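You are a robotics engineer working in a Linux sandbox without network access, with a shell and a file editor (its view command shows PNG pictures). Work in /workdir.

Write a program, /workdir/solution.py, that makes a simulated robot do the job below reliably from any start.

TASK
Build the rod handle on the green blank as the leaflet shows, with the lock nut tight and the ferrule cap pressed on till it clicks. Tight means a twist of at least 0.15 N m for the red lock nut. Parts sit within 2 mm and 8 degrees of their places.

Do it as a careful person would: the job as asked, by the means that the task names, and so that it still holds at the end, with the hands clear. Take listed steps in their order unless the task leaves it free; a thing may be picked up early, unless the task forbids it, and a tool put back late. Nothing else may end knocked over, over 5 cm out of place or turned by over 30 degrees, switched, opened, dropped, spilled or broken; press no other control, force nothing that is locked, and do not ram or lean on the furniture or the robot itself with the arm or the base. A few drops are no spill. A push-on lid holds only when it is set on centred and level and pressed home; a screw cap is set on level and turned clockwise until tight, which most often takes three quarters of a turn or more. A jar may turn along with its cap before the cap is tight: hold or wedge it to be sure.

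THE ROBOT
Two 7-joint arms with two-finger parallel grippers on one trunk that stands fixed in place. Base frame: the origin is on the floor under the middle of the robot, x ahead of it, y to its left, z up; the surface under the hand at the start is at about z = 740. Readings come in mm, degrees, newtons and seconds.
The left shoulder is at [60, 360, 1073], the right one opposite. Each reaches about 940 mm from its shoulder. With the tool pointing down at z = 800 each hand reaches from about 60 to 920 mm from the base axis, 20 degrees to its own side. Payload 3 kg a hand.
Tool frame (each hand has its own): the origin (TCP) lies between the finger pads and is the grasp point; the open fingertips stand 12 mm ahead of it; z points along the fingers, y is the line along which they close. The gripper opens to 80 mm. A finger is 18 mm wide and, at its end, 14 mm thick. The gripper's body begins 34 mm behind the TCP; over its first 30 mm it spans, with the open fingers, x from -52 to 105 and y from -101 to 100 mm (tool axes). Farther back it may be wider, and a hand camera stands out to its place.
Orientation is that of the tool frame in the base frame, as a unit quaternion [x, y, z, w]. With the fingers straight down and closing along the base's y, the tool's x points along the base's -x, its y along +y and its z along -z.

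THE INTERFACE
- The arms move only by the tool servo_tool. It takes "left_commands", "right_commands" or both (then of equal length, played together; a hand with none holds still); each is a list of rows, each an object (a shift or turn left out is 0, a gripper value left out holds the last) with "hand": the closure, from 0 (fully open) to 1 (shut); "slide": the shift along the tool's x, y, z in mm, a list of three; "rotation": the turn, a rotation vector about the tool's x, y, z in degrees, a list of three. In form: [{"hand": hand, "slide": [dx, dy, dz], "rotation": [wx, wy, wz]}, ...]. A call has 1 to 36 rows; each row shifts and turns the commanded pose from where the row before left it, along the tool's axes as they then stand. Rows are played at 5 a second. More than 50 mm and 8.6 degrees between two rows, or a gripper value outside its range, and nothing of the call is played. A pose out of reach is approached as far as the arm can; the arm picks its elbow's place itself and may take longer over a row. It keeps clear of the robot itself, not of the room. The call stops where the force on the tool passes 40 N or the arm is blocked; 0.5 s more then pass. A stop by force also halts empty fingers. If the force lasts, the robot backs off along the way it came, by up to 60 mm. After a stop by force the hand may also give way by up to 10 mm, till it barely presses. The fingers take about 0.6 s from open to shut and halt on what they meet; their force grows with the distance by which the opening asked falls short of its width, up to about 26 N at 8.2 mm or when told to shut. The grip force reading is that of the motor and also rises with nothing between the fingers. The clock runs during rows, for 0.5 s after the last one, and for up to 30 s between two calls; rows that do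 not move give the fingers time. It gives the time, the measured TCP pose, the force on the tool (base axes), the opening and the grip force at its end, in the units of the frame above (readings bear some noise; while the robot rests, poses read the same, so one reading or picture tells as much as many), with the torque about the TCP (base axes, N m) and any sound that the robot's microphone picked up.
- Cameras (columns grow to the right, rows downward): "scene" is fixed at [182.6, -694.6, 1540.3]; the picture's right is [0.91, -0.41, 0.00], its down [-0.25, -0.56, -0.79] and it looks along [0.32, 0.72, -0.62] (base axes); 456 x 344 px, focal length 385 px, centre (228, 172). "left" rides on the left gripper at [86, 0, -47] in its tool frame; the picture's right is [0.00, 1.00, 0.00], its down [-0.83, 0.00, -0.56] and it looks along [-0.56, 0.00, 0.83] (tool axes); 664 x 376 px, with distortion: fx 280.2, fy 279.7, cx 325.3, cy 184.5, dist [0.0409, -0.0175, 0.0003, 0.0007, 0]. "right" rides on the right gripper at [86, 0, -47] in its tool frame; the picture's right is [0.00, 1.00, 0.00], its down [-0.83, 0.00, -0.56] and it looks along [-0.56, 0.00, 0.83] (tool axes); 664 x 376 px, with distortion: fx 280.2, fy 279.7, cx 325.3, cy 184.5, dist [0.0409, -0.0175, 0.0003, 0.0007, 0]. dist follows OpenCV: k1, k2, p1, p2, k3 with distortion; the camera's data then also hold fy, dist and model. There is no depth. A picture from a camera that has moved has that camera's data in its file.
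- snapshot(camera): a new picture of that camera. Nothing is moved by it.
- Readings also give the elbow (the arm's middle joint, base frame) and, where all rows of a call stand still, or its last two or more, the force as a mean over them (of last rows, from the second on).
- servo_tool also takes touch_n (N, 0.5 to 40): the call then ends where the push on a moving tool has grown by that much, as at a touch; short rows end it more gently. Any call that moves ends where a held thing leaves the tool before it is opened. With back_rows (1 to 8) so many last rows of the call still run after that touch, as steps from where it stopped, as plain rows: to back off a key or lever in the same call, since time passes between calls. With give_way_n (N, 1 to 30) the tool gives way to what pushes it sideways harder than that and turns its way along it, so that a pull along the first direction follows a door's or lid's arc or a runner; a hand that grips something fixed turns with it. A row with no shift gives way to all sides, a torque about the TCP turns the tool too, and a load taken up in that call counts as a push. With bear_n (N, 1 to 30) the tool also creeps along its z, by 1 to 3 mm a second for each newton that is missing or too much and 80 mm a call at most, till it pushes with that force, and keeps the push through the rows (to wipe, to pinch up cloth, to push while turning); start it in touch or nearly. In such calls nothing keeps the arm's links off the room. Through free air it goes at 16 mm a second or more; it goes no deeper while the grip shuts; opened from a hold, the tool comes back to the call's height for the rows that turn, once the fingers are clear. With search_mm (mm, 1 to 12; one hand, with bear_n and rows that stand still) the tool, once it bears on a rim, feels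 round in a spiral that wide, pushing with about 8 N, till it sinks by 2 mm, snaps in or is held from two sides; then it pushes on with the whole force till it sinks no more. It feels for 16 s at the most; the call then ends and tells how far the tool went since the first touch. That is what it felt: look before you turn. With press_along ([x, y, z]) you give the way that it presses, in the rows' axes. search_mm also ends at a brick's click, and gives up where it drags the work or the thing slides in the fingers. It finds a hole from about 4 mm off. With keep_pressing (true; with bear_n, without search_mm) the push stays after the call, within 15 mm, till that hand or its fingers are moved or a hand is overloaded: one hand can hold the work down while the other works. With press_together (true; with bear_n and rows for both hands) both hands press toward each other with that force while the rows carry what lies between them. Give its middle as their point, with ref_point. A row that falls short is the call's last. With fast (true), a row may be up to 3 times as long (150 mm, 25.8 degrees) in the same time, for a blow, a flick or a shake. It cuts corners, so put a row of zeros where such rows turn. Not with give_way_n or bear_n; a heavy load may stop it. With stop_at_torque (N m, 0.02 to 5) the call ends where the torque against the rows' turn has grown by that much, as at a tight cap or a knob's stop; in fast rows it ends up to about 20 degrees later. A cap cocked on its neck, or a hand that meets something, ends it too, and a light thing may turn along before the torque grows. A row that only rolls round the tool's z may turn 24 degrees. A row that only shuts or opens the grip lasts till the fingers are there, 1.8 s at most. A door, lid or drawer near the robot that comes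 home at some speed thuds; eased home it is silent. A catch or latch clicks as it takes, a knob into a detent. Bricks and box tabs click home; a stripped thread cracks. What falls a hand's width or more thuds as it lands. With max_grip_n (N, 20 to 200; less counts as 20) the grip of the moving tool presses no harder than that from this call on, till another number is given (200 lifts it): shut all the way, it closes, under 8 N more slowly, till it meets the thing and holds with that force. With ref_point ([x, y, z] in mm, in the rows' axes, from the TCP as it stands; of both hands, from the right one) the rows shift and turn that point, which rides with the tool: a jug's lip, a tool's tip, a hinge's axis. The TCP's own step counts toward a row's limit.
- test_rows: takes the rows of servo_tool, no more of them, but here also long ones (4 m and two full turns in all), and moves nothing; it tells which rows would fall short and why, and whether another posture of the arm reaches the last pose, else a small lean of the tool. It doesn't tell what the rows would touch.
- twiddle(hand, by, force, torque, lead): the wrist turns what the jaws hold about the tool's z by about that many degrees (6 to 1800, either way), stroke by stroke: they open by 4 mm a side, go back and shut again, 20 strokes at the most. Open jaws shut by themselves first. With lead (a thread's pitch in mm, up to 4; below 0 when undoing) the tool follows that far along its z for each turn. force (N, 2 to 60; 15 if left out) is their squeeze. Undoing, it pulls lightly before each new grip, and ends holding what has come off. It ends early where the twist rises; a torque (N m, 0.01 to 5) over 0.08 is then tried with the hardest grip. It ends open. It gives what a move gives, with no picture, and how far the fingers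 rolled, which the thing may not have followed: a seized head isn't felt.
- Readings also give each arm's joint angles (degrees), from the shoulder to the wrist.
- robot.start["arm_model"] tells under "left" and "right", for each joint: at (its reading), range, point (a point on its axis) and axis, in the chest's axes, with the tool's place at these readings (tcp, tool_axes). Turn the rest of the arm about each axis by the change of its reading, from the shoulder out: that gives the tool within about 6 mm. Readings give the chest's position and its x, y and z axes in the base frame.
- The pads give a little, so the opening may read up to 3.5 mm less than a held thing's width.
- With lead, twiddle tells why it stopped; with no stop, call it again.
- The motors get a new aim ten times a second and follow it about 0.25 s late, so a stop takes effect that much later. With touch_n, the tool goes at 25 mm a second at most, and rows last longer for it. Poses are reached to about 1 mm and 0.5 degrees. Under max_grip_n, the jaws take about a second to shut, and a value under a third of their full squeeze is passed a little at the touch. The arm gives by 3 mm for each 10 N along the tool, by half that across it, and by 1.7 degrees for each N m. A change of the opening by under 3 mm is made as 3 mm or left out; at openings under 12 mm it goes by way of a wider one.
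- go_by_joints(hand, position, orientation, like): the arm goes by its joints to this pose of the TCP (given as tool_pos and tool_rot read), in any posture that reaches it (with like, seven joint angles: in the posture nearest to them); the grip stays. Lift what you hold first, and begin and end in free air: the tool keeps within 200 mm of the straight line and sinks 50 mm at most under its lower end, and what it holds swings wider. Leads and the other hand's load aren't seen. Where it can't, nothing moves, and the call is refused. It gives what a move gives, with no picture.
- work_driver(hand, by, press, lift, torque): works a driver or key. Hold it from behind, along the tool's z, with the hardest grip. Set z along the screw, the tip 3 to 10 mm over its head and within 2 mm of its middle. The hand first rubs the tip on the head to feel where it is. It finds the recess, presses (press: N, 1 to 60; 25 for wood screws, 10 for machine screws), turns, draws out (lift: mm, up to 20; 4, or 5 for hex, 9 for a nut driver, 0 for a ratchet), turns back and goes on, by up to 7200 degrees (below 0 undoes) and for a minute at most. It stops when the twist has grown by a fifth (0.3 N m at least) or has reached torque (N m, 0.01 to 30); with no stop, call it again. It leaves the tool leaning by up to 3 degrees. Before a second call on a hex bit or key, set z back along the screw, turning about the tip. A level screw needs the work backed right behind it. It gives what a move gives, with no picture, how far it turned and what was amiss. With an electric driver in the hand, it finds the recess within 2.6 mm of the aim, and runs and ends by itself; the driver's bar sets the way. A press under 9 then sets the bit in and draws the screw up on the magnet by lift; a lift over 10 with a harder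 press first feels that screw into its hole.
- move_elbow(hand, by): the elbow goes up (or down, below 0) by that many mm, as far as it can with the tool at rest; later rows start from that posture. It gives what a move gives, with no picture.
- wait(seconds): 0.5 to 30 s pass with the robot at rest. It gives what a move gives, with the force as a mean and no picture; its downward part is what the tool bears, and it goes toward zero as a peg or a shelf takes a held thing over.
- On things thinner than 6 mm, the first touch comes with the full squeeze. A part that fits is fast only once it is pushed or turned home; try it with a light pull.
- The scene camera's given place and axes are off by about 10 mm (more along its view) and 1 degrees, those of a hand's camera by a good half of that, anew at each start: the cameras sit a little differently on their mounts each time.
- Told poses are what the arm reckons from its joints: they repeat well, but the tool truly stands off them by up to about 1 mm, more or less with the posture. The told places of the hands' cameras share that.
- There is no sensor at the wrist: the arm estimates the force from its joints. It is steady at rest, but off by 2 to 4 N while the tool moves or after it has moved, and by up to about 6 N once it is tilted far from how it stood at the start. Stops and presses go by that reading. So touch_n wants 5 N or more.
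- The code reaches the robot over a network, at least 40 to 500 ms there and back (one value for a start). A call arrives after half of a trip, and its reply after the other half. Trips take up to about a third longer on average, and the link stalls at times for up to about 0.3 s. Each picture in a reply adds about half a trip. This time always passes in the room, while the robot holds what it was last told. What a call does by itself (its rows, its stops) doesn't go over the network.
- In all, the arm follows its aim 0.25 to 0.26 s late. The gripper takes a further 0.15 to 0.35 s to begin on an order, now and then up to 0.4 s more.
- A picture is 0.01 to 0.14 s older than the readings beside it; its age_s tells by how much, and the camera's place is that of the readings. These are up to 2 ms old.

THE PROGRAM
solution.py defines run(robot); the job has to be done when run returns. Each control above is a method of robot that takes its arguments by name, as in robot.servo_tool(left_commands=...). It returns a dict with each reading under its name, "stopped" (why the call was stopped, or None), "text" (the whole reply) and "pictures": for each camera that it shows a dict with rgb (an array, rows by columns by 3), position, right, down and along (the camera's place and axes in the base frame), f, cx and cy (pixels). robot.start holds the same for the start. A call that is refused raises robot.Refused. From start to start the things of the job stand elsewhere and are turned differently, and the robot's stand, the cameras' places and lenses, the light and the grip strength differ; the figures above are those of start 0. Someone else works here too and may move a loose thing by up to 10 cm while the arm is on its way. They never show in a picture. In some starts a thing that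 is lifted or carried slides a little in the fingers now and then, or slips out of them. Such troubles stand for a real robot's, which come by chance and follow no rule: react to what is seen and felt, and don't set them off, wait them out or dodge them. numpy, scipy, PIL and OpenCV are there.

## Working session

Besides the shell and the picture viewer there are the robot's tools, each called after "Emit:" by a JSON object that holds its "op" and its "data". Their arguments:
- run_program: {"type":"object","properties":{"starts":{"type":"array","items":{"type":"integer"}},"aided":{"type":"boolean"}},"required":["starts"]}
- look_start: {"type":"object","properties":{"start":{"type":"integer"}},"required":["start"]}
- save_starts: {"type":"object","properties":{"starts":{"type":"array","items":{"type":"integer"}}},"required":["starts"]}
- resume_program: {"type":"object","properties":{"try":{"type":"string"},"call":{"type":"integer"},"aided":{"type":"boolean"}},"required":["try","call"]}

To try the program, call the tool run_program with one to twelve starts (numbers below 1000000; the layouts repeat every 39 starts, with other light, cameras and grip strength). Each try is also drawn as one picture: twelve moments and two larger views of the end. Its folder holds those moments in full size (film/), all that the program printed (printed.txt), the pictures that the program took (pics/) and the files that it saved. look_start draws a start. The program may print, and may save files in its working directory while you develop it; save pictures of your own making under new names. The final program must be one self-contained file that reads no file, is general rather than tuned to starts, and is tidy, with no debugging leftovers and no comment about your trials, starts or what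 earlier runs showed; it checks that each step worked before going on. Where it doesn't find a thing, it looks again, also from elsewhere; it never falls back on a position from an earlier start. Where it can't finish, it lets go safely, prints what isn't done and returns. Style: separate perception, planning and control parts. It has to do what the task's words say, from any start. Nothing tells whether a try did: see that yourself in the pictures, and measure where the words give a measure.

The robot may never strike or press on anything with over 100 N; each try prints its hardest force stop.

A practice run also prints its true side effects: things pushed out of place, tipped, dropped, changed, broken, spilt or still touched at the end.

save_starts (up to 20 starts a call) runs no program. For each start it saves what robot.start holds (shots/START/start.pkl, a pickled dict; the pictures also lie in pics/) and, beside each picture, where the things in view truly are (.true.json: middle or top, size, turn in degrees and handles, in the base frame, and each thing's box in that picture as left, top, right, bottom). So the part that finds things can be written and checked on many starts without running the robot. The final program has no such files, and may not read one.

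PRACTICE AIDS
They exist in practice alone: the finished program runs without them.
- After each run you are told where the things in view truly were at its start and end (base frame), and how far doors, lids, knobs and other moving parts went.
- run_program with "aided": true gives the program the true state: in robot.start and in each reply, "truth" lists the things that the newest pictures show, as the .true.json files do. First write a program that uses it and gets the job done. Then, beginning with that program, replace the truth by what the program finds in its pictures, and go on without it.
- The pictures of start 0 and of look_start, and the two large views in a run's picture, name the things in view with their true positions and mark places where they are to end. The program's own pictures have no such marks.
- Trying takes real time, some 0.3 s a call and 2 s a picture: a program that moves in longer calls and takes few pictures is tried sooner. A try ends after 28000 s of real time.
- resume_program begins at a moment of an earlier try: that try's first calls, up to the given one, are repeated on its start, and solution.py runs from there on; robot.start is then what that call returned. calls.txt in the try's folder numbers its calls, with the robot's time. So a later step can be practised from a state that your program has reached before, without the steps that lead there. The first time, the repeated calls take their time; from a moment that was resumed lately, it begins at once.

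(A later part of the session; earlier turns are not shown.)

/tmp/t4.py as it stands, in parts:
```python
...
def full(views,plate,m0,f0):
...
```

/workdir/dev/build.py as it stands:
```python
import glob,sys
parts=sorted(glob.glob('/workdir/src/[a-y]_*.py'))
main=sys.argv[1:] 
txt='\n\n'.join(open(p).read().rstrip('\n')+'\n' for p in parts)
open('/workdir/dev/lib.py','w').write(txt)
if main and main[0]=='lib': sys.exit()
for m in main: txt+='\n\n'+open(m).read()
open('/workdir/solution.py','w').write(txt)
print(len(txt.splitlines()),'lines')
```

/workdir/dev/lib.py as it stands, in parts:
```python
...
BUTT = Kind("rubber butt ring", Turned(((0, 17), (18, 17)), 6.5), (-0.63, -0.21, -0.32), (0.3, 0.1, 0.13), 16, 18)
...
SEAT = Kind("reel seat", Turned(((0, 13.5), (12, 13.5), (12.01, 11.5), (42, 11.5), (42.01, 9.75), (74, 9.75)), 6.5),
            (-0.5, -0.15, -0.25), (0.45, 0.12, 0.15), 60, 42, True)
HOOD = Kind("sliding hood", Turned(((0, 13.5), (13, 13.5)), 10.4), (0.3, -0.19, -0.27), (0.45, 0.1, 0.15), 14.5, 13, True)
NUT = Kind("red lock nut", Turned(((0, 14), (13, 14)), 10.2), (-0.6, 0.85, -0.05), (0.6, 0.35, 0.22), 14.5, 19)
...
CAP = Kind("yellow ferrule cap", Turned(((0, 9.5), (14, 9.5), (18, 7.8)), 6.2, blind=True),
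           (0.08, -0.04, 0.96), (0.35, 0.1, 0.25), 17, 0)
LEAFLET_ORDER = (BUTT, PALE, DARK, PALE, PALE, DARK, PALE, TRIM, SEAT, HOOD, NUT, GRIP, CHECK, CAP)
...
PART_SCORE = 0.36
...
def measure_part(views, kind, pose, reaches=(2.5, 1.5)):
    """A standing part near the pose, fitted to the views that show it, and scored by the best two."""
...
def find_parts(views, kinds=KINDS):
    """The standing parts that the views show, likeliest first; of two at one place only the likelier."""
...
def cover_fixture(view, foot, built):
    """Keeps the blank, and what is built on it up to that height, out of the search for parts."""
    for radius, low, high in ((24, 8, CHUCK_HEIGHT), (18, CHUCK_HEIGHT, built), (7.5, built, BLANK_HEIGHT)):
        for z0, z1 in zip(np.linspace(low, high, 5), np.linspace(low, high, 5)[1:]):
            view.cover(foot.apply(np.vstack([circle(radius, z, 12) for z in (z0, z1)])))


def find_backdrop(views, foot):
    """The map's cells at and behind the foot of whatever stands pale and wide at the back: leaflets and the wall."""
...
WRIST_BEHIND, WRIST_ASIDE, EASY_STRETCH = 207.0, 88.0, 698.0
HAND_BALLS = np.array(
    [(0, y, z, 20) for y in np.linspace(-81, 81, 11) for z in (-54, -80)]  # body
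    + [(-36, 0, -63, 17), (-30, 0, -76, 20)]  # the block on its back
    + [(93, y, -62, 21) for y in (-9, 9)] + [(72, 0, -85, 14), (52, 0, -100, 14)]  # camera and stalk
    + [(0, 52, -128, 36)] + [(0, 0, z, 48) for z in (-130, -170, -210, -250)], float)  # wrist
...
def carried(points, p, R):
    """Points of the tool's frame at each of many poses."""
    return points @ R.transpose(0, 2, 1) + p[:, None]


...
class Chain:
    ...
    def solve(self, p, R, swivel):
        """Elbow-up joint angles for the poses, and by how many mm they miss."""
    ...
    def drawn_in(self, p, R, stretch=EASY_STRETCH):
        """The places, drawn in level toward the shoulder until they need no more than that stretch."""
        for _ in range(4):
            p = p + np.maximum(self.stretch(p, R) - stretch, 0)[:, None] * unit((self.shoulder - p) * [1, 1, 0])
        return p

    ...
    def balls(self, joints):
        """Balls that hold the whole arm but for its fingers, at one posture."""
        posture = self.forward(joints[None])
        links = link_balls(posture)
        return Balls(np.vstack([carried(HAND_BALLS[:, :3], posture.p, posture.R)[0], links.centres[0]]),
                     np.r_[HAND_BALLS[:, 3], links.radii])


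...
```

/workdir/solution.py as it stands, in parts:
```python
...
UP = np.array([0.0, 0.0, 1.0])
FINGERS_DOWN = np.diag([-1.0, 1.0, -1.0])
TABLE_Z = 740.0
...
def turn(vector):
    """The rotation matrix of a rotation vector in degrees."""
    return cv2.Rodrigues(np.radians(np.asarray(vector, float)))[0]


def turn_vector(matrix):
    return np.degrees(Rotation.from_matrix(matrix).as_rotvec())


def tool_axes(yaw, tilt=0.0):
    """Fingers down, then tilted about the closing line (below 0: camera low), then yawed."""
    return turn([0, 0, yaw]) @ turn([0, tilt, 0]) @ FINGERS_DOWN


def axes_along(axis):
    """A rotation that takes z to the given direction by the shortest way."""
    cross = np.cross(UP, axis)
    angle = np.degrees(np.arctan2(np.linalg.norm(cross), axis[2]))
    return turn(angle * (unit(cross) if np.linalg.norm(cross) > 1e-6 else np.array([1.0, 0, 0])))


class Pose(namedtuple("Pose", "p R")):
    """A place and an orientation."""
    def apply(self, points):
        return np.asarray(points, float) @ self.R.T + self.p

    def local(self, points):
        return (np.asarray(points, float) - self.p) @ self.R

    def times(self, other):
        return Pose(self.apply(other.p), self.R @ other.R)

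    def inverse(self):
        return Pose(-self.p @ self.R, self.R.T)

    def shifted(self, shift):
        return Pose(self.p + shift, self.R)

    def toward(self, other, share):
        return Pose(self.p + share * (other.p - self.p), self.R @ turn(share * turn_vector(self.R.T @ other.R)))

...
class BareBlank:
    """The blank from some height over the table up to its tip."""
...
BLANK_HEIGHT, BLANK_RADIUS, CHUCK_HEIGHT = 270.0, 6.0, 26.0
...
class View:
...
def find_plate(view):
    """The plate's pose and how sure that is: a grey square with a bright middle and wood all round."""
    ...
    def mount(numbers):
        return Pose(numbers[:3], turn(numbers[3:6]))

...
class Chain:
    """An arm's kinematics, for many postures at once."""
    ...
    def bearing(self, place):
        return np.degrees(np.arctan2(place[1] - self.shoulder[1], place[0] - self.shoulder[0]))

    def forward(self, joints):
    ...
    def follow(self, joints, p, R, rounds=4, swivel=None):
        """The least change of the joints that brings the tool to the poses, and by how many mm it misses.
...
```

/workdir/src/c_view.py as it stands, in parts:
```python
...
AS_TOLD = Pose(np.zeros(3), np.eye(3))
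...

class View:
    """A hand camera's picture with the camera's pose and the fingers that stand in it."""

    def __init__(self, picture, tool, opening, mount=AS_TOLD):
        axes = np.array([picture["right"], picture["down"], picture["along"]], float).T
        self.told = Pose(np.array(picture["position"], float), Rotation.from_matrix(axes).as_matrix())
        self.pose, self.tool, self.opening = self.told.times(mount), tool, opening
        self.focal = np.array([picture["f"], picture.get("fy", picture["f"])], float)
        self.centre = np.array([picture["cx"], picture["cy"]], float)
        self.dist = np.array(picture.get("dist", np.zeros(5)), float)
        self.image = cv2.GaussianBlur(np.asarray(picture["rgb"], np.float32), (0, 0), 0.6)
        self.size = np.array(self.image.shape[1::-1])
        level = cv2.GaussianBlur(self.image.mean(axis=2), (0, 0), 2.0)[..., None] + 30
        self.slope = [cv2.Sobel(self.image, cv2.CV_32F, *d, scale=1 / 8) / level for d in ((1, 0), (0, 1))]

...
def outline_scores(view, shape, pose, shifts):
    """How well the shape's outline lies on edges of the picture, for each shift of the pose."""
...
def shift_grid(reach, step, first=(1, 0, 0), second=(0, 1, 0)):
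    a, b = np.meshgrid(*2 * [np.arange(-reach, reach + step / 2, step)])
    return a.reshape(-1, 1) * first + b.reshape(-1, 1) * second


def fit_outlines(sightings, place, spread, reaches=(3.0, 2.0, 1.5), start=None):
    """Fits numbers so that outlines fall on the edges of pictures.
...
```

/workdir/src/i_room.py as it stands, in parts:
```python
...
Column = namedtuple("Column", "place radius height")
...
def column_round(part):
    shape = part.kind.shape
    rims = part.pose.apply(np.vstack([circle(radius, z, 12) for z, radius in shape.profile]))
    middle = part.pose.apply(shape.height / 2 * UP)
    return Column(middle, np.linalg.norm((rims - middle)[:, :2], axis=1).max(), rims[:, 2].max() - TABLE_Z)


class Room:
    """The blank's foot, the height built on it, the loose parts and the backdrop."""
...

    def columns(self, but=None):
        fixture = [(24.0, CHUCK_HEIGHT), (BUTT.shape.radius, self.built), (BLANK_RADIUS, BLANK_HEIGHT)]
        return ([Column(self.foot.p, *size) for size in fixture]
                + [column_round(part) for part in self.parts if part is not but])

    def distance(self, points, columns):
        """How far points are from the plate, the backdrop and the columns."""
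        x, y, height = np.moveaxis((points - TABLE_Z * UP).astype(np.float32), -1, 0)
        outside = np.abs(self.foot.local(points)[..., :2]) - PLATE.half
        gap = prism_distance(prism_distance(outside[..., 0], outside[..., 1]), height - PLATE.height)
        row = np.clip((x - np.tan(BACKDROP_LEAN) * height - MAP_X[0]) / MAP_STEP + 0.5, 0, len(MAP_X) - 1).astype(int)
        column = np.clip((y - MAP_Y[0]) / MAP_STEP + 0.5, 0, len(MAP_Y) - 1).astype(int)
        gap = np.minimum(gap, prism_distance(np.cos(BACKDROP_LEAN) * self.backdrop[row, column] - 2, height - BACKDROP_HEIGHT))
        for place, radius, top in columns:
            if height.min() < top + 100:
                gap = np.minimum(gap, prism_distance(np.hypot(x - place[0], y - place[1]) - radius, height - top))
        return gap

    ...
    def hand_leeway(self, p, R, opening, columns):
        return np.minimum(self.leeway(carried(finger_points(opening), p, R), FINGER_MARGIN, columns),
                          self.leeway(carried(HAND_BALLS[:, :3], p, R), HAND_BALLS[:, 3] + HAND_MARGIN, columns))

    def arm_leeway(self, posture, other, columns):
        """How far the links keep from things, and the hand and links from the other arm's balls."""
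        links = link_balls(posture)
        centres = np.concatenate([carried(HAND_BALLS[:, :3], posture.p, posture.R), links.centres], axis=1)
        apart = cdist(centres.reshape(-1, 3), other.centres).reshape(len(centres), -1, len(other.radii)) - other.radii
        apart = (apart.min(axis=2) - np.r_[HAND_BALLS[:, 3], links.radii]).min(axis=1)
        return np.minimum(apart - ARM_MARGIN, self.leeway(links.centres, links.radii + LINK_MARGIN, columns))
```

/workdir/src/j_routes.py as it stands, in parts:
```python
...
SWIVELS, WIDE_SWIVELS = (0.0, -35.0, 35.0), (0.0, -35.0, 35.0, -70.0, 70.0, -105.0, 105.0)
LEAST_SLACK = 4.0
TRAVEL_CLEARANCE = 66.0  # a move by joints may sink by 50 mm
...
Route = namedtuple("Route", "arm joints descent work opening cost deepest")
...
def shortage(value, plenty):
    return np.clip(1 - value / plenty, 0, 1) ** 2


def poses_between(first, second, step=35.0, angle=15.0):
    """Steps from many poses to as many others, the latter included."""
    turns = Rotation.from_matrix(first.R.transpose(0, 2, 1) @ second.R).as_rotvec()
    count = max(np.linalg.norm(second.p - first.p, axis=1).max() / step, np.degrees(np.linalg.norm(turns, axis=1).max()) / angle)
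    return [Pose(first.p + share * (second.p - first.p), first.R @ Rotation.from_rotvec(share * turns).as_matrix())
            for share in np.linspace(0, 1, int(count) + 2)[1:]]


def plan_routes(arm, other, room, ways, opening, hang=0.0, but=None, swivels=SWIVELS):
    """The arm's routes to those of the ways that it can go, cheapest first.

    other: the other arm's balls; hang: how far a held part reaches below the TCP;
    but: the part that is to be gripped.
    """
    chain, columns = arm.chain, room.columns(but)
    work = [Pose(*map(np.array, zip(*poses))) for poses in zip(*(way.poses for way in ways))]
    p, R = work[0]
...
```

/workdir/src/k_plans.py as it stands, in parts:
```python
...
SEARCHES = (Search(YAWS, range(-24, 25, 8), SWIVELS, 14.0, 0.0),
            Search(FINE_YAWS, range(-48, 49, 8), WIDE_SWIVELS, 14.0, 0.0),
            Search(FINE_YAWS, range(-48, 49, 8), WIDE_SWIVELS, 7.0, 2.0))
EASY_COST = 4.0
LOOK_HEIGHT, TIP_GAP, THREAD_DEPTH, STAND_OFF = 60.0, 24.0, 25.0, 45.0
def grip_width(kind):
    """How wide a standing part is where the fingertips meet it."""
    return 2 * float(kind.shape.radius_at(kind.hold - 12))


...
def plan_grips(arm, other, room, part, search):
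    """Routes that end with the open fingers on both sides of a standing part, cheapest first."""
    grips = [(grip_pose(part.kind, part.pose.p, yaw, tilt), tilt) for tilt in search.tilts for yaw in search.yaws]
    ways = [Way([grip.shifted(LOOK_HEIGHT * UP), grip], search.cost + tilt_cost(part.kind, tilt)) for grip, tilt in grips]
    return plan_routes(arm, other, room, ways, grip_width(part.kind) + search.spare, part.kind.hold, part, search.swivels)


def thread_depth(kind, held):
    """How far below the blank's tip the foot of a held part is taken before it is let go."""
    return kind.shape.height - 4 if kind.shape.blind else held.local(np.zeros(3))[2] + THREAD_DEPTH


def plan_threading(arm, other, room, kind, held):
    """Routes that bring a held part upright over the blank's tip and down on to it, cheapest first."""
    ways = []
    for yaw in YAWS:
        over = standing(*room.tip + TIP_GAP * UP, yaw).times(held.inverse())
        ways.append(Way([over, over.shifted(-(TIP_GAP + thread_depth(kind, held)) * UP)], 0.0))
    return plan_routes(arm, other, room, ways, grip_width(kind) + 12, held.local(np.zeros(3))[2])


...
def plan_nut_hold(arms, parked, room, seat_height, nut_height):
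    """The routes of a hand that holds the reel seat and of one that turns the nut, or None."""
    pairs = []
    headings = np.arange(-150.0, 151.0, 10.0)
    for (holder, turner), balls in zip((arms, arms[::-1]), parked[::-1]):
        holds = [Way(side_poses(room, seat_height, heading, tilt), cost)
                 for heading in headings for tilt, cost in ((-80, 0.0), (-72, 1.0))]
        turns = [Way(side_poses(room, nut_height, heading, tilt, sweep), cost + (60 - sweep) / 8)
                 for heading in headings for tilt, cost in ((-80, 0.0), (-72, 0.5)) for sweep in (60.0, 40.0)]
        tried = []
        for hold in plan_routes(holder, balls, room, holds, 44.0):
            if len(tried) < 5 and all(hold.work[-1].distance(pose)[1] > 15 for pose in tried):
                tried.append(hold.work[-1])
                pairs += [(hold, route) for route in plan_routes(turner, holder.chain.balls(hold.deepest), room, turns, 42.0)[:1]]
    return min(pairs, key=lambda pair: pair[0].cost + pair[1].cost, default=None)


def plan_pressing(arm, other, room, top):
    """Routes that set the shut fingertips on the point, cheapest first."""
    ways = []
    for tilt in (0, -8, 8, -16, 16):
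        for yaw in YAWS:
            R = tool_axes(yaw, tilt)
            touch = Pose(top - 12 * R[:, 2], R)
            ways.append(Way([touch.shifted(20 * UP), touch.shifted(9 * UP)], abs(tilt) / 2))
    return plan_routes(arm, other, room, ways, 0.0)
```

```bash
cd /workdir; python3 - <<'E'
p='src/i_room.py'; t=open(p).read()
old=t[t.index("    def columns(self"):t.index("    def distance")]
t=t.replace(old,'''    def part_columns(self, but=None):
        return [column_round(part) for part in self.parts if part is not but]

    def columns(self, but=None):
        fixture = [(24.0, CHUCK_HEIGHT), (BUTT.shape.radius, self.built), (BLANK_RADIUS, BLANK_HEIGHT)]
        return [Column(self.foot.p, *size) for size in fixture] + self.part_columns(but)

''')
open(p,'w').write(t)
p='src/j_routes.py'; t=open(p).read()
old=t[t.index("def plan_routes"):]
t=t.replace(old,'''def plan_routes(arm, other, room, columns, ways, opening, hang=0.0, swivels=SWIVELS):
    """The arm's routes to those of the ways that it can go, cheapest first.

    other: the other arm's balls; hang: how far a held part reaches below the TCP.
    """
    chain = arm.chain
    work = [Pose(*map(np.array, zip(*poses))) for poses in zip(*(way.poses for way in ways))]
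    p, R = work[0]
    lowest = np.minimum((carried(HAND_BALLS[:, :3], p, R)[..., 2] - HAND_BALLS[:, 3]).min(axis=1), p[:, 2] - max(hang, 15))
    rise = np.maximum(room.tip[2] + TRAVEL_CLEARANCE - lowest, 0)[:, None] * UP
    stretch = np.maximum(chain.stretch(*work[-1]), EASY_STRETCH)
    descent = [Pose(chain.drawn_in(p + rise, R), R), Pose(chain.drawn_in(p + 0.7 * rise, R, stretch), R)]
    outward = work[::-1] + descent[::-1]
    path = outward[:1] + [pose for pair in zip(outward, outward[1:]) for pose in poses_between(*pair)]

    index, hand_gap = np.arange(len(ways)), np.full(len(ways), np.inf)
    for p, R in path:
        hand_gap[index] = np.minimum(hand_gap[index], room.hand_leeway(p[index], R[index], opening, columns))
        index = index[hand_gap[index] >= 0]
        if not len(index):
            return []
    swivel, index = np.tile(swivels, len(index)), np.repeat(index, len(swivels))
    deepest = joints = chain.solve(path[0].p[index], path[0].R[index], swivel)[0]
    slack = arm_gap = np.full(len(index), np.inf)
    for p, R in path:
        before = joints
        joints, miss = chain.follow(joints, p[index], R[index])
        slack = np.minimum(slack, chain.slack(joints))
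        arm_gap = np.minimum(arm_gap, room.arm_leeway(chain.forward(joints), other, columns))
        good = (miss < 1) & (slack >= LEAST_SLACK) & (arm_gap >= 0) & (np.abs(joints - before).max(axis=1) < 35)
        index, swivel, deepest, joints, slack, arm_gap = (v[good] for v in (index, swivel, deepest, joints, slack, arm_gap))
        if not len(index):
            return []
    costs = (np.array([ways[i].cost for i in index]) + 6 * shortage(hand_gap[index], 15) + 5 * shortage(arm_gap, 30)
             + 3 * shortage(slack, 25) + np.abs(swivel) / 70 + np.abs(joints - arm.joints).max(axis=1) / 150)
    return [Route(arm, joints[k], [Pose(pose.p[index[k]], pose.R[index[k]]) for pose in descent], ways[index[k]].poses,
                  opening, costs[k], deepest[k]) for k in np.argsort(costs)[:ROUTES_KEPT]]
''').replace("LEAST_SLACK = 4.0","LEAST_SLACK, ROUTES_KEPT = 4.0, 40")
open(p,'w').write(t)
p='src/k_plans.py'; t=open(p).read()
t=t.replace("room, ways, grip_width(part.kind) + search.spare, part.kind.hold, part, search.swivels)","room, room.columns(part), ways, grip_width(part.kind) + search.spare,\n                       part.kind.hold, search.swivels)")
t=t.replace("room, ways, grip_width(kind) + 12","room, room.columns(), ways, grip_width(kind) + 12")
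t=t.replace("room, ways, 0.0)","room, room.part_columns(), ways, 0.0)")
t=t.replace("    pairs = []\n","    pairs, columns = [], room.part_columns()\n").replace("room, holds,","room, columns, holds,")
t=t.replace("""                pairs += [(hold, route) for route in plan_routes(turner, holder.chain.balls(hold.deepest), room, turns, 42.0)[:1]]
""","""                routes = plan_routes(turner, holder.chain.balls(hold.deepest), room, columns, turns, 42.0)
                pairs += [(hold, route) for route in routes[:1]]
""")
open(p,'w').write(t)
E
cat > src/f_held.py <<'E'
# ======================================================================================
# Perception: a part in the fingers, and the handle on the blank
# ======================================================================================


def measure_held(view, kind, expected):
    """A held part's pose in the tool's frame, and the share of its outline that the picture bears out.

    Between flat pads it can only have shifted along them and turned about the closing line.
    """
    def held(numbers):
        return Pose(np.array([numbers[0], 0, numbers[1]]), turn([0, numbers[2], 0])).times(expected)

    shifts, trials = shift_grid(10, 0.8, (1, 0, 0), (0, 0, 1)), []
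    for pitch in range(-24, 25, 4):
        scores = outline_scores(view, kind.shape, view.tool.times(held([0, 0, pitch])), shifts @ view.tool.R.T)
        scores -= 0.004 * np.linalg.norm(shifts, axis=1) + 0.002 * abs(pitch)
        trials.append((scores.max(), [*shifts[scores.argmax(), [0, 2]], pitch]))
    camera = view.pose.inverse().times(view.tool)
    numbers, support = fit_outlines([(view, kind.shape)], lambda n, *_: camera.times(held(n)), [3, 3, 4],
                                    start=max(trials)[1])
    return held(numbers), support[0]


def measure_blank(view, foot, bare_from):
    """The blank's foot as this view places it, and the share of its outline that the picture bears out."""
    def place(numbers):
        return foot.shifted([numbers[0], numbers[1], 0])

    numbers, support = fit_outlines([(view, BareBlank(bare_from))], lambda n, *_: view.pose.inverse().times(place(n)), [0.7, 0.7])
    return place(numbers), support[0]
E
cat > src/m_arm.py <<'E'
# ======================================================================================
# Control: one arm
# ======================================================================================

FULL_OPENING = 80.0
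ROWS_PER_CALL = 36


class Mishap(Exception):
    """A step did not work out."""


class Arm:
    """One arm: its newest readings, the pose it was last told, its camera and its moves."""

    def __init__(self, robot, side):
        self.robot, self.side = robot, side
        start = robot.start
        chest = Pose(np.array(start["chest position"], float), np.array(start["chest axes"], float).T)
        self.chain = Chain(start["arm_model"][side], chest)
        self.read(start)
        self.aim, self.mount = self.pose, AS_TOLD
        self.tool_from_camera = camera_pose(start["pictures"][side]).inverse().times(self.pose)
        self.way_out = []

    def read(self, reply):
        def value(name):
            return np.array(reply[f"{self.side}_{name}"], float)

        self.reply = reply
        self.pose = Pose(value("tool_pos"), Rotation.from_quat(value("tool_rot")).as_matrix())
        self.joints, self.force, self.torque = value("joint angles"), value("ft_force"), value("torque")
        self.width = float(value("width"))

    def look(self):
        """A view from the hand's camera, whose told pose also gives the tool's more finely than the readings."""
        picture = self.robot.snapshot(camera=self.side)["pictures"][self.side]
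        self.pose = camera_pose(picture).times(self.tool_from_camera)
        return View(picture, self.pose, self.width, self.mount)

    def steps(self, goals, step, angle):
        """The poses, one for each row, on the straight ways from the aim through the goals."""
        poses, last = [], self.aim
        for goal in goals:
            shift, turned = last.distance(goal)
            count = max(1, int(np.ceil(max(shift / step, turned / angle))))
            poses += [last.toward(goal, (i + 1) / count) for i in range(count)]
            last = goal
        return poses

    def rows(self, poses, opening=None):
        rows = []
        for last, pose in zip([self.aim] + poses, poses):
            rows.append({"slide": last.local(pose.p).tolist(), "rotation": turn_vector(last.R.T @ pose.R).tolist()})
            if opening is not None:
                rows[-1]["hand"] = float(np.clip(1 - opening / FULL_OPENING, 0, 1))
        return rows

    def arrive(self, reply, goal, free):
        """Takes in a reply and says whether the rows were played to their end."""
        self.read(reply)
        shift, turned = self.pose.distance(goal)
        done = not reply["stopped"] and shift < (4 if free else 15) and turned < 3
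        if not done:
            self.aim = self.pose
        else:
            self.aim = goal.toward(self.pose, 0.4) if free else goal
        return done

    def play(self, rows, goal, free=True, **options):
        return self.arrive(self.robot.servo_tool(**{f"{self.side}_commands": rows}, **options), goal, free)

    def move(self, *goals, opening=None, step=40.0, angle=8.0, rest=0, free=True, **options):
        """Goes straight through the goals and rests there for some rows; free: the tool touches nothing at the end."""
        poses = self.steps(goals, step, angle) + rest * [goals[-1]]
        parts = [poses[first:first + ROWS_PER_CALL] for first in range(0, len(poses), ROWS_PER_CALL)]
        return all(self.play(self.rows(some, opening), some[-1], free, **options) for some in parts)

    def settle(self, goal, within=0.4):
        """Takes out what is left between the measured pose and the goal."""
        for _ in range(3):
            if self.pose.distance(goal)[0] > within:
                self.aim = self.pose.toward(self.aim, 0.3)
                self.move(goal, rest=3)

    def set_opening(self, opening, **options):
        return self.move(self.aim, opening=opening, rest=1, free=False, **options)

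    def go_by_joints(self, goal, like):
        try:
            reply = self.robot.go_by_joints(hand=self.side, position=goal.p.tolist(), like=list(map(float, like)),
                                            orientation=Rotation.from_matrix(goal.R).as_quat().tolist())
        except self.robot.Refused:
            return False
        done = self.arrive(reply, goal, True)
        self.aim = self.pose
        return done

    def enter(self, route, opening=None):
        """Goes by the route to the first pose of its work."""
        self.leave()
        if not self.go_by_joints(route.descent[0], route.joints) or np.abs(self.joints - route.joints).max() > 20:
            return False
        self.way_out = route.descent[::-1]
        if not self.move(*route.descent[1:], route.work[0], opening=opening, rest=4):
            self.way_out = [pose for pose in self.way_out if pose.p[2] > self.pose.p[2] - 5]
            return False
        return True

    def leave(self):
        """Goes back up the way by which it came down."""
        way, self.way_out = self.way_out, []
        if way and not self.move(*way):
            self.way_out = [pose for pose in way if pose.p[2] > self.pose.p[2] - 5]
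            raise Mishap(f"the {self.side} arm was stopped on its way up: {self.reply['stopped']}")


def move_together(arms, goals, opening=None):
    """Takes both arms straight to their goals in the same rows, and rests them there."""
    count = max(len(arm.steps([goal], 40.0, 8.0)) for arm, goal in zip(arms, goals))
    shares = np.minimum(np.arange(1, count + 4) / count, 1)
    commands = {f"{arm.side}_commands": arm.rows([arm.aim.toward(goal, share) for share in shares], opening)
                for arm, goal in zip(arms, goals)}
    reply = arms[0].robot.servo_tool(**commands)
    return all([arm.arrive(reply, goal, True) for arm, goal in zip(arms, goals)])
E
python3 - <<'E'
p='/workdir/src/c_view.py'; t=open(p).read()
t=t.replace('''class View:
''','''def camera_pose(picture):
    axes = np.array([picture["right"], picture["down"], picture["along"]], float).T
    return Pose(np.array(picture["position"], float), Rotation.from_matrix(axes).as_matrix())


class View:
''').replace('''        axes = np.array([picture["right"], picture["down"], picture["along"]], float).T
        self.told = Pose(np.array(picture["position"], float), Rotation.from_matrix(axes).as_matrix())
        self.pose''','''        self.told = camera_pose(picture)
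        self.pose''')
open(p,'w').write(t)
E
cat > src/n_job.py <<'E'
# ======================================================================================
# Control: the job
# ======================================================================================

PARK = {"left": Pose(np.array([400.0, 480, 1150]), FINGERS_DOWN), "right": Pose(np.array([400.0, -480, 1150]), FINGERS_DOWN)}
Station = namedtuple("Station", "x y z yaw tilt opening")
SURVEYS = ((Station(470, 190, 1075, 0, 22, 80), Station(720, 190, 1075, 0, 22, 20)),
           (Station(430, 380, 1100, 20, 15, 20), Station(690, 400, 1075, -15, 25, 80)),
           (Station(520, 140, 1130, -30, 10, 20), Station(740, 150, 1060, 25, 30, 80)))
GRIP_FORCE = 20.0
Hold = namedtuple("Hold", "arm kind pose")


def note(*words):
    print(*words)


class Job:
    def __init__(self, robot):
        self.arms = [Arm(robot, side) for side in ("left", "right")]
        self.to_do = list(LEAFLET_ORDER)
        self.room, self.feet = None, {}

    def other(self, arm):
        return self.arms[arm is self.arms[0]]

    def park_joints(self, arm):
        pose = PARK[arm.side]
        return arm.chain.solve(pose.p[None], pose.R[None], np.zeros(1))[0][0]

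    def parked_balls(self, arm):
        return arm.chain.balls(self.park_joints(arm))

    def park(self, arm):
        arm.leave()
        if np.abs(arm.joints - self.park_joints(arm)).max() > 15 or arm.pose.distance(PARK[arm.side])[0] > 20:
            if not arm.go_by_joints(PARK[arm.side], self.park_joints(arm)):
                raise Mishap(f"the {arm.side} arm could not be parked")

    def enter(self, routes, opening=None):
        """Takes the first of the routes that the arm does go, with the other arm out of the way."""
        for route in routes[:4]:
            self.park(self.other(route.arm))
            if route.arm.enter(route, opening):
                return route
            note("route failed", route.arm.reply["stopped"], route.arm.joints, route.joints)
            if route.arm.reply["stopped"]:
                break
        raise Mishap("no way to the work was found")

    # ---- looking round

    def survey(self, stations):
        """Views of the table from both hands, arm by arm."""
        views = {arm.side: [] for arm in self.arms}
        for x, y, z, yaw, tilt, opening in stations:
            move_together(self.arms, [Pose(np.array([x, s * y, z], float), tool_axes(s * yaw, tilt)) for s in (1, -1)], opening)
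            for arm in self.arms:
                views[arm.side].append(arm.look())
        move_together(self.arms, [PARK[arm.side] for arm in self.arms], FULL_OPENING)
        return views

    def calibrate(self, arm, views, plate):
        """Looks down on the blank from three sides, and fits the camera's mount and the blank's foot."""
        over = plate.p * [1, 1, 0] + (TABLE_Z + BLANK_HEIGHT + 40) * UP
        over = arm.chain.drawn_in(over[None], FINGERS_DOWN[None], EASY_STRETCH + 8)[0]
        poses = [Pose(over, tool_axes(arm.chain.bearing(over) + yaw)) for yaw in (-70, 0, 70)]
        for pose in poses:
            arm.move(*([pose.shifted(30 * UP)] if pose is poses[0] else []), pose, rest=4)
            views.append(arm.look())
        arm.way_out = [poses[-1].toward(PARK[arm.side], 0.2).shifted(25 * UP)]
        self.park(arm)
        arm.mount, self.feet[arm.side], support = calibrate(views, plate)
        note(arm.side, arm.mount.p, self.feet[arm.side].p, support.mean(axis=0))

    def set_up(self):
        views = self.survey(SURVEYS[0])
        plate, score = max((find_plate(view) for view in sum(views.values(), [])), key=lambda found: found[1])
        for arm in self.arms:
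            self.calibrate(arm, views[arm.side], plate)
        foot = self.feet["left"].toward(self.feet["right"], 0.5)
        views = [view for some in views.values() for view in some[:2]]
        self.room = Room(foot, find_backdrop(views, foot))
        self.take_stock(views)

    def take_stock(self, views):
        for view in views:
            cover_fixture(view, self.room.foot, self.room.built)
        parts = [part for part in find_parts(views, list(dict.fromkeys(self.to_do))) if part.score > PART_SCORE]
        self.room.parts = parts
        note("parts", len(parts), "of", len(self.to_do), [kind.name for kind in set(self.to_do) if sum(p.kind is kind for p in parts) != self.to_do.count(kind)])

    def look_round(self, stations):
        for arm in self.arms:
            self.park(arm)
        self.take_stock(sum(self.survey(stations).values(), []))

    # ---- taking a part

    def choose_grips(self, kind):
        """Pairs of a part of that kind and the routes to it, the easiest first."""
        choices = []
        for search in SEARCHES:
            for arm in self.arms:
                other = self.parked_balls(self.other(arm))
                for part in self.room.parts:
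                    if part.kind is kind:
                        choices += [(route, part) for route in plan_grips(arm, other, self.room, part, search)]
            choices.sort(key=lambda choice: choice[0].cost)
            while choices:
                route, part = choices[0]
                held = route.work[-1].inverse().times(part.pose)
                if plan_threading(route.arm, self.parked_balls(self.other(route.arm)), self.room, kind, held):
                    break
                choices = [c for c in choices if c[0].arm is not route.arm or abs(c[0].work[-1].R[2, 2] - route.work[-1].R[2, 2]) > 1e-3]
            if choices and choices[0][0].cost < EASY_COST:
                break
        return choices

    def pick_up(self, kind):
        choices = self.choose_grips(kind)
        if not choices:
            raise Mishap(f"no {kind.name} was found within reach")
        route, part = choices[0]
        arm = route.arm
        self.enter([route], route.opening)
        seen = measure_part([arm.look()], kind, part.pose, (8.0, 4.0, 2.5, 1.5))
        note(kind.name, arm.side, "cost %.1f" % route.cost, "seen", seen.pose.p - part.pose.p, "%.2f" % seen.score)
        self.room.parts = [other for other in self.room.parts if other is not part]
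        if seen.score < 0.2:
            raise Mishap(f"the {kind.name} was no longer there")
        over, grip = (pose.shifted(seen.pose.p - part.pose.p) for pose in route.work)
        arm.way_out.insert(0, over)
        arm.move(grip.shifted((kind.shape.height - kind.hold + 20) * UP), step=20.0)
        if not arm.move(grip, step=5.0, rest=2, touch_n=10) and arm.pose.distance(grip)[0] > 3:
            raise Mishap(f"the fingers met something on their way to the {kind.name}")
        arm.set_opening(0.0, max_grip_n=GRIP_FORCE)
        note("   grip", arm.pose.p - grip.p, arm.width)
        if not -4.5 < arm.width - grip_width(kind) < 2:
            arm.set_opening(route.opening)
            raise Mishap(f"the fingers did not close on the {kind.name}")
        return Hold(arm, kind, grip.inverse().times(seen.pose))

    # ---- putting it on

    def thread(self, hold):
        arm, kind, held = hold
        arm.leave()
        self.enter(plan_threading(arm, self.parked_balls(self.other(arm)), self.room, kind, held))
        view = arm.look()
        fitted, support = measure_held(view, kind, held)
        foot, blank = measure_blank(view, self.feet[arm.side], max(self.room.built + 15, 150))
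        note("   held", fitted.p - held.p, turn_vector(fitted.R @ held.R.T)[1].round(1), "%.2f" % support, "blank", foot.p - self.feet[arm.side].p, "%.2f" % blank)
        tip = foot.apply(BLANK_HEIGHT * UP)
        if support > 0.3 and np.linalg.norm(fitted.p - held.p) > 2.5:
            held = fitted
        R = axes_along((arm.aim.R @ held.R)[:, 2]).T @ arm.aim.R
        over = Pose(tip + 3 * UP - R @ held.p, R)
        arm.move(over, step=10.0, rest=3)
        arm.settle(over)
        depth = thread_depth(kind, held)
        if kind is not CAP:
            depth = min(depth, BLANK_HEIGHT - self.seat_height(kind) - 1.5)
        ok = arm.move(over.shifted(-11 * UP), step=2.0, free=False, touch_n=8)
        if not ok:
            note("   touch at", arm.pose.p - over.p, arm.force, arm.reply["stopped"])
            arm.move(arm.aim, rest=2, free=False, bear_n=10, search_mm=4, press_along=arm.aim.R[2].dot(-np.eye(3)).tolist())
            note("   search", arm.pose.p - over.p, arm.reply["stopped"], arm.reply["text"][:300])
            arm.aim = arm.pose
        ok = arm.move(over.shifted(-(3 + depth) * UP), step=5.0, rest=2, free=False, touch_n=10)
        note("   down", ok, arm.pose.p - over.p, arm.force, arm.width)
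        arm.set_opening(grip_width(kind) + 12)
        note("   heard", arm.reply.get("heard"))
        arm.move(arm.aim.shifted(0.01 * UP), rest=3)
        arm.look()
        arm.way_out.insert(0, over.shifted(TIP_GAP * UP))

    def seat_height(self, kind):
        return self.room.built

    def tighten_nut(self):
        seat = self.room.built - SEAT.rise - HOOD.rise - NUT.rise
        pair = plan_nut_hold(self.arms, [self.parked_balls(arm) for arm in self.arms], self.room, seat + 10.5, seat + 64)
        hold, turning = pair
        holder, turner = hold.arm, turning.arm
        self.park(holder)
        self.enter([hold], hold.opening)
        holder.look()
        holder.move(hold.work[1], step=10.0, rest=2)
        holder.way_out.insert(0, hold.work[0])
        if not turner.enter(turning, turning.opening):
            raise Mishap("the hand could not get to the nut")
        turner.look()
        _, start, end = turning.work
        turner.move(start, step=10.0, rest=2)
        turner.way_out.insert(0, turning.work[0])
        holder.set_opening(0.0, max_grip_n=200)
        note("holder", holder.side, holder.width, holder.force)
        for stroke in range(24):
            if stroke % 4 == 0:
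                turner.look()
            rows = [{"hand": 1.0}, {}] + turner.rows(turner.steps([end], 40.0, 4.0) + 2 * [end])
            ok = turner.play(rows, end, free=False, max_grip_n=24)
            holder.read(turner.reply)
            note(stroke, ok, turner.width, turner.torque[2], holder.torque[2], turner.force, turner.reply.get("heard"))
            rows = [{"hand": 1 - turning.opening / FULL_OPENING}] + turner.rows(turner.steps([start], 40.0, 8.0) + [start])
            turner.play(rows, start)
        turner.look()
        holder.set_opening(hold.opening)
        self.park(turner)
        holder.leave()

    def press_cap(self, arm):
        top = self.feet[arm.side].apply((BLANK_HEIGHT + 7) * UP)
        arm.leave()
        route = self.enter(plan_pressing(arm, self.parked_balls(self.other(arm)), self.room, top), 0.0)
        arm.look()
        arm.move(route.work[1].shifted(-6 * UP), step=5.0)
        arm.way_out.insert(0, route.work[0])
        for force in (14, 22, 30):
            arm.move(arm.aim, rest=10, free=False, bear_n=force, press_along=arm.aim.R[2].dot(-np.eye(3)).tolist())
            note("press", force, arm.pose.p, arm.force, arm.reply.get("heard"), arm.reply["stopped"])
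            arm.aim = arm.pose
            if arm.reply.get("heard"):
                break
        arm.move(route.work[0], rest=3)
        arm.look()

    def build(self):
        while self.to_do:
            kind = self.to_do[0]
            for attempt in range(4):
                try:
                    hold = self.pick_up(kind)
                    self.thread(hold)
                    break
                except Mishap as mishap:
                    note("MISHAP", mishap)
                    for arm in self.arms:
                        arm.leave()
                    self.look_round(SURVEYS[attempt % len(SURVEYS)])
            else:
                return
            self.to_do.pop(0)
            self.room.built += kind.rise
            if kind is NUT:
                self.tighten_nut()
            if kind is CAP:
                self.press_cap(hold.arm)
E
cat > dev/main_spy.py <<'E'
def run(robot):
    import pickle,sys,traceback,time
    np.set_printoptions(precision=1,suppress=True,linewidth=200)
    log=[]; shots=[]; lines=[]
    global note
    def note(*w): lines.append(f'[{len(log)}] '+' '.join(str(x) for x in w))
    class Spy:
        start=robot.start; Refused=robot.Refused
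        def __getattr__(s,n):
            def f(**k):
                r=getattr(robot,n)(**k)
                if n=='snapshot': s.pic=r['pictures'][k['camera']]
                log.append((n,k,{a:b for a,b in r.items() if a not in('pictures',)}))
                return r
            return f
    spy=Spy(); job=Job(spy); look=Arm.look
    def spied(arm):
        v=look(arm); f=sys._getframe(1)
        loc={k:(tuple(x) if isinstance(x,Pose) else x.name if isinstance(x,Kind) else (x.kind.name,tuple(x.pose)) if isinstance(x,Part) else None) for k,x in f.f_locals.items() if isinstance(x,(Pose,Kind,Part))}
        shots.append(dict(call=len(log),tag=f.f_code.co_name,line=f.f_lineno,side=arm.side,pic=spy.pic,tool=tuple(v.tool),width=arm.width,mount=tuple(arm.mount),todo=len(job.to_do),built=job.room.built if job.room else 0,loc=loc))
        return v
    Arm.look=spied
    t=time.process_time()
    try:
        work(job)
    except Exception:
        note(traceback.format_exc())
    print('left',len(job.to_do),'calls',len(log),'pics',len(shots),'cpu',round(time.process_time()-t),[l[:150] for l in lines if 'MISHAP' in l or 'Traceback' in l or 'touch' in l or 'failed' in l])
    open('notes.txt','w').write('\n'.join(lines)+'\n')
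    pickle.dump(dict(start={k:v for k,v in robot.start.items()},shots=shots,log=log,feet={k:tuple(v) for k,v in job.feet.items()},mounts={a.side:tuple(a.mount) for a in job.arms}),open('spy.pkl','wb'))
def work(job):
    job.set_up(); job.build()
    for arm in job.arms: job.park(arm)
E
python3 dev/build.py dev/main_spy.py; python3 -m pyflakes solution.py 2>/dev/null | head; python3 -c "import solution"
```

```text
1435 lines
```

Emit:
{"op": "run_program", "data": {"starts": [0], "aided": true}}

```text
start 0: the program ran to its end; ended at 755 s after 373 calls; force stops 0; side effects: none; picture: runs/016_start0/film.png
truly, at the start (base frame, mm): rubber butt ring middle [424.0, -51.0, 749.0], turned -91.0 degrees; pale cork ring middle [451.0, 101.0, 746.0], turned 86.0 degrees; dark cork ring middle [563.0, 177.0, 746.0], turned 121.0 degrees; pale cork ring middle [702.0, -81.0, 746.0], turned 82.0 degrees; pale cork ring middle [510.0, 88.0, 746.0], turned 62.0 degrees; dark cork ring middle [670.0, 249.0, 746.0], turned 157.0 degrees; pale cork ring middle [502.0, 164.0, 746.0], turned 72.0 degrees; gold trim ring middle [592.0, 252.0, 744.0], turned 75.0 degrees; reel seat middle [619.0, -104.0, 777.0], turned 100.0 degrees; sliding hood middle [607.0, -332.0, 747.0], turned 135.0 degrees; tapered fore grip middle [708.0, 162.0, 757.0], turned -8.0 degrees; winding check middle [463.0, -126.0, 744.0], turned -70.0 degrees; red lock nut middle [354.0, -178.0, 746.0], turned 3.0 degrees; yellow ferrule cap middle [567.0, -70.0, 749.0], turned 73.0 degrees
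truly, at the end (base frame, mm): rubber butt ring middle [615.0, 20.0, 775.0], turned -179.0 degrees; pale cork ring middle [615.0, 20.0, 828.0], turned 127.0 degrees; dark cork ring middle [615.0, 20.0, 803.0], turned 119.0 degrees; pale cork ring middle [615.0, 20.0, 853.0], turned 133.0 degrees; pale cork ring middle [615.0, 20.0, 790.0], turned 47.0 degrees; dark cork ring middle [615.0, 20.0, 841.0], turned 127.0 degrees; pale cork ring middle [615.0, 20.0, 815.0], turned 41.0 degrees; gold trim ring middle [615.0, 20.0, 864.0], turned 107.0 degrees; reel seat middle [615.0, 20.0, 905.0], turned 90.0 degrees; sliding hood middle [615.0, 20.0, 916.0], turned 39.0 degrees; tapered fore grip middle [615.0, 20.0, 959.0], turned -10.0 degrees; winding check middle [463.0, -126.0, 744.0], turned -70.0 degrees; red lock nut middle [615.0, 20.0, 929.0], turned 9.0 degrees; yellow ferrule cap middle [567.0, -70.0, 749.0], turned 73.0 degrees
left 2 calls 373 pics 76 cpu 55 ['[35]    touch at [-0.  -0.2 -5.6] [ 2.  -1.   1.4] stopped in row 6 (right hand): the force on the tool changed by as much as was asked; the commanded', '[105] MISHAP the fingers did not close on the pale cork ring', '[189]    touch at [ 1.1  0.3 -6.5] [0.6 0.6 1.7] stopped in row 6 (left hand): the force on the tool changed by as much as was asked; the commanded po', '[208]    touch at [-0.3  0.5 -4.8] [ 2.3 -0.2  1.4] stopped in row 6 (right hand): the force on the tool changed by as much as was asked; the commande', '[341] MISHAP no winding check was found within reach', '[350] MISHAP no winding check was found within reach', '[357] MISHAP no winding check was found within reach', '[364] MISHAP no winding check was found within reach']
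```

```bash
cd /workdir
cut -c1-330 runs/016_start0/notes.txt
```

```text
[15] left [ 3.7 -5.7  2.8] [615.6  19.9 740. ] [0.9 0.6 0.7]
[23] right [-8.2 -0.9  2.9] [614.5  19.7 740. ] [0.9 0.6 0.8]
[23] parts 14 of 14 []
[26] rubber butt ring right cost 0.4 seen [-0.7  0.3  0. ] 0.55
[29]    grip [ 0.  -0.1 -0.2] 31.5
[33]    held [-5.7  0.   1.7] 0.7 0.44 blank [0.1 0.  0. ] 0.74
[35]    touch at [-0.  -0.2 -5.6] [ 2.  -1.   1.4] stopped in row 6 (right hand): the force on the tool changed by as much as was asked; the commanded pose now lies on the row's line, as far along as the tool got
[36]    search [  4.6   3.  -19.5] stopped in row 3 (right hand): it sank and bears again, or is held from two sides; the commanded pose is now the measured one time_s: 73.9
left_tool_pos: [400.0, 480.0, 1150.1]
left_tool_rot: [-0.003, 1.0, -0.001, -0.002]
left_ft_force: [-1.4, -1.3, 0.3]
left_mean force: [-0.3, -0.46, -0.19]
left_torque: [0.24, -0.2, -0.03]
left_width: 80.0
left_grasp_force: 0.1
left_joint angles: [-18.5, -36.0, -0.8, 141.0, -0.4, 75.2, -1
[37]    down False [  4.6   3.  -19.8] [ 2.  -0.1  0.7] 33.0
[38]    heard None
[44] pale cork ring right cost 0.1 seen [0.2 0.1 0. ] 0.80
[47]    grip [-0.1  0.5 -0.1] 31.0
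[51]    held [-0.5  0.  -0.2] 0.6 0.62 blank [0.3 0.3 0. ] 0.64
[57]    down True [  0.1   0.1 -42.9] [2.3 0.  0.6] 31.0
[58]    heard thud
[64] dark cork ring right cost 0.2 seen [ 0.2 -0.   0. ] 0.81
[67]    grip [0.4 0.3 0. ] 31.4
[71]    held [-0.5  0.   0.1] -0.5 0.64 blank [0.2 0.1 0. ] 0.68
[74]    down True [  0.2   0.4 -41.8] [ 0.8 -0.1  0.8] 31.4
[75]    heard thud
[81] pale cork ring right cost 0.1 seen [0.2 0.3 0. ] 0.79
[84]    grip [-0.3  1.2  0. ] 31.1
[88]    held [-0.6  0.  -0.3] 0.4 0.54 blank [0.1 0.2 0. ] 0.69
[94]    down True [  0.5   0.1 -41.7] [2.  0.3 1. ] 31.1
[95]    heard thud
[101] pale cork ring right cost 0.1 seen [-0.1 -0.   0. ] 0.80
[104]    grip [-1.4  0.   0.1] 0.0
[105] MISHAP the fingers did not close on the pale cork ring
[114] parts 10 of 10 []
[117] pale cork ring left cost 0.5 seen [1.  0.4 0. ] 0.81
[120]    grip [-0.4 -0.4 -0.1] 31.2
[124]    held [-0.5  0.  -0.8] -0.0 0.55 blank [-0.3  0.2  0. ] 0.69
[130]    down True [ -0.    0.2 -42.9] [-0.4  0.7  2.4] 31.2
[131]    heard thud
[137] dark cork ring left cost 0.1 seen [ 0. -0.  0.] 0.86
[140]    grip [0.4 0.3 0.4] 31.2
[144]    held [-0.9  0.  -0.1] 0.4 0.63 blank [-0.4  0.1  0. ] 0.68
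[150]    down True [  0.1  -0.  -42. ] [-1.4  0.   2. ] 31.2
[151]    heard thud
[158] pale cork ring right cost 1.0 seen [-0.8  0.6  0. ] 0.71
[161]    grip [-0.2  0.9  0.5] 31.4
[165]    held [-0.3  0.   0.2] 0.8 0.68 blank [-0.1 -0.4  0. ] 0.89
[171]    down True [  0.2   0.9 -41.1] [3.4 2.6 2.2] 31.4
[172]    heard thud
[179] gold trim ring left cost 0.2 seen [0.4 0.  0. ] 0.73
[182]    grip [-0.4 -0.5  0.2] 28.7
[186]    held [-3.   0.   0.6] -0.2 0.56 blank [-0.1  0.1  0. ] 0.79
[189]    touch at [ 1.1  0.3 -6.5] [0.6 0.6 1.7] stopped in row 6 (left hand): the force on the tool changed by as much as was asked; the commanded pose now lies on the row's line, as far along as the tool got
[190]    search [  2.5  -0.2 -52.9] stopped in row 3 (left hand): it sank and bears again, or is held from two sides; the commanded pose is now the measured one time_s: 319.3
left_tool_pos: [615.0, 19.9, 976.2]
left_tool_rot: [0.0, 1.0, 0.0, 0.003]
left_ft_force: [-1.6, 0.8, 1.7]
left_mean force: [1.47, 0.35, 4.18]
left_torque: [-0.01, -0.18, 0.03]
left_width: 28.6
left_grasp_force: 17.8
left_joint angles: [30.6, 22.8, 1.1, 101.7, -0.7, 55.2, 31.9]
left_elb
[191]    down True [  1.5   0.  -43.4] [ 3.5  0.4 -1.6] 28.6
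[192]    heard thud
[199] reel seat right cost 0.3 seen [0.3 0.7 0. ] 0.52
[202]    grip [ 0.1 -0.9 -0.4] 18.8
[206]    held [-3.3  0.   1.2] -1.7 0.40 blank [0.  0.2 0. ] 0.66
[208]    touch at [-0.3  0.5 -4.8] [ 2.3 -0.2  1.4] stopped in row 6 (right hand): the force on the tool changed by as much as was asked; the commanded pose now lies on the row's line, as far along as the tool got
[209]    search [  2.3   1.7 -84.9] None time_s: 360.1
left_tool_pos: [400.4, 480.1, 1150.3]
left_tool_rot: [0.0, 1.0, 0.001, -0.001]
left_ft_force: [0.0, -0.2, 0.7]
left_mean force: [0.15, 0.01, 0.38]
left_torque: [0.17, 0.05, -0.05]
left_width: 41.6
left_grasp_force: 0.0
left_joint angles: [-18.5, -36.1, -0.7, 141.1, -0.6, 75.1, -18.9]
l
[210]    down False [  1.3   1.1 -87.9] [2.3 0.6 0.9] 18.8
[211]    heard None
[217] sliding hood right cost 0.2 seen [-0.2  0.   0. ] 0.66
[220]    grip [-0.4  0.8  0.2] 26.4
[224]    held [-2.3  0.   0.5] 1.1 0.56 blank [0.3 0.2 0. ] 0.68
[230]    down True [  0.2  -0.4 -41.8] [1.3 0.1 1.1] 26.4
[231]    heard None
[238] red lock nut left cost 0.5 seen [0.9 0.4 0. ] 0.61
[241]    grip [0.  0.  0.2] 26.9
[245]    held [-1.   0.   0.1] 0.6 0.83 blank [-0.4 -0.   0. ] 0.54
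[249]    down True [  0.3  -0.1 -41.9] [0.7 0.3 2. ] 26.9
[250]    heard None
[263] holder left 25.9 [-0.5 -1.3  1.1]
[265] 0 True 26.9 0.13 0.17 [ 3.2  0.1 -2.4] None
[267] 1 True 26.9 0.07 0.1 [ 2.2 -0.6 -1.1] None
[269] 2 True 27.1 -0.15 0.12 [ 1.   0.5 -2.4] None
[271] 3 True 26.8 0.01 -0.01 [ 2.8 -0.4 -2.4] None
[274] 4 True 26.9 -0.03 0.04 [ 1.4  0.5 -2.5] None
[276] 5 True 27.1 -0.14 0.04 [ 1.5  0.5 -1.8] None
[278] 6 True 26.8 -0.01 0.14 [ 3.3 -0.1 -1.4] None
[280] 7 True 26.9 0.15 -0.11 [ 2.5  1.2 -2.1] None
[283] 8 True 27.1 -0.22 0.01 [ 1.7 -0.1 -1.7] None
[285] 9 True 26.8 0.08 -0.04 [ 3.6 -0.1 -2.4] None
[287] 10 True 26.9 -0.05 0.14 [ 0.1  0.7 -2. ] None
[289] 11 True 27.1 -0.08 0.08 [ 3.1 -0.2 -2.9] None
[292] 12 True 26.8 -0.13 0.1 [ 1.8 -1.3 -2.6] None
[294] 13 True 26.9 -0.08 0.02 [ 3.4 -0.5 -2.2] None
[296] 14 True 27.1 -0.07 -0.08 [ 1.2 -0.8 -2.3] None
[298] 15 True 26.9 0.08 0.13 [ 2.4 -0.2 -1.9] None
[301] 16 True 26.9 0.2 0.07 [ 2.9 -0.3 -1.8] None
[303] 17 True 27.1 -0.15 -0.27 [ 1.5  0.3 -1.8] None
[305] 18 True 26.9 0.2 -0.02 [ 5.1  1.7 -2.2] None
[307] 19 True 26.9 0.2 -0.09 [ 2.5 -2.2  0.3] None
[310] 20 True 26.9 -0.01 -0.28 [ 1.9  0.9 -2.6] None
[312] 21 True 27.1 -0.04 -0.35 [ 0.9 -2.3 -1.8] None
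[314] 22 True 27.1 0.19 -0.25 [ 1.3 -2.1 -1.3] None
[316] 23 True 26.9 0.41 -0.21 [ 2.   0.  -2.5] None
[325] tapered fore grip left cost 0.6 seen [ 0.8 -0.   0. ] 0.60
[328]    grip [ 0.6 -0.7 -0.2] 25.6
[332]    held [ 1.2  0.  -2.7] -0.9 0.80 blank [ 0.2 -0.1  0. ] 0.82
[338]    down True [  0.    0.2 -47. ] [-0.7 -2.4  1.4] 25.6
[339]    heard None
[341] MISHAP no winding check was found within reach
[350] parts 2 of 2 []
[350] MISHAP no winding check was found within reach
[357] parts 2 of 2 []
[357] MISHAP no winding check was found within reach
[364] parts 2 of 2 []
[364] MISHAP no winding check was found within reach
[371] parts 2 of 2 []
```

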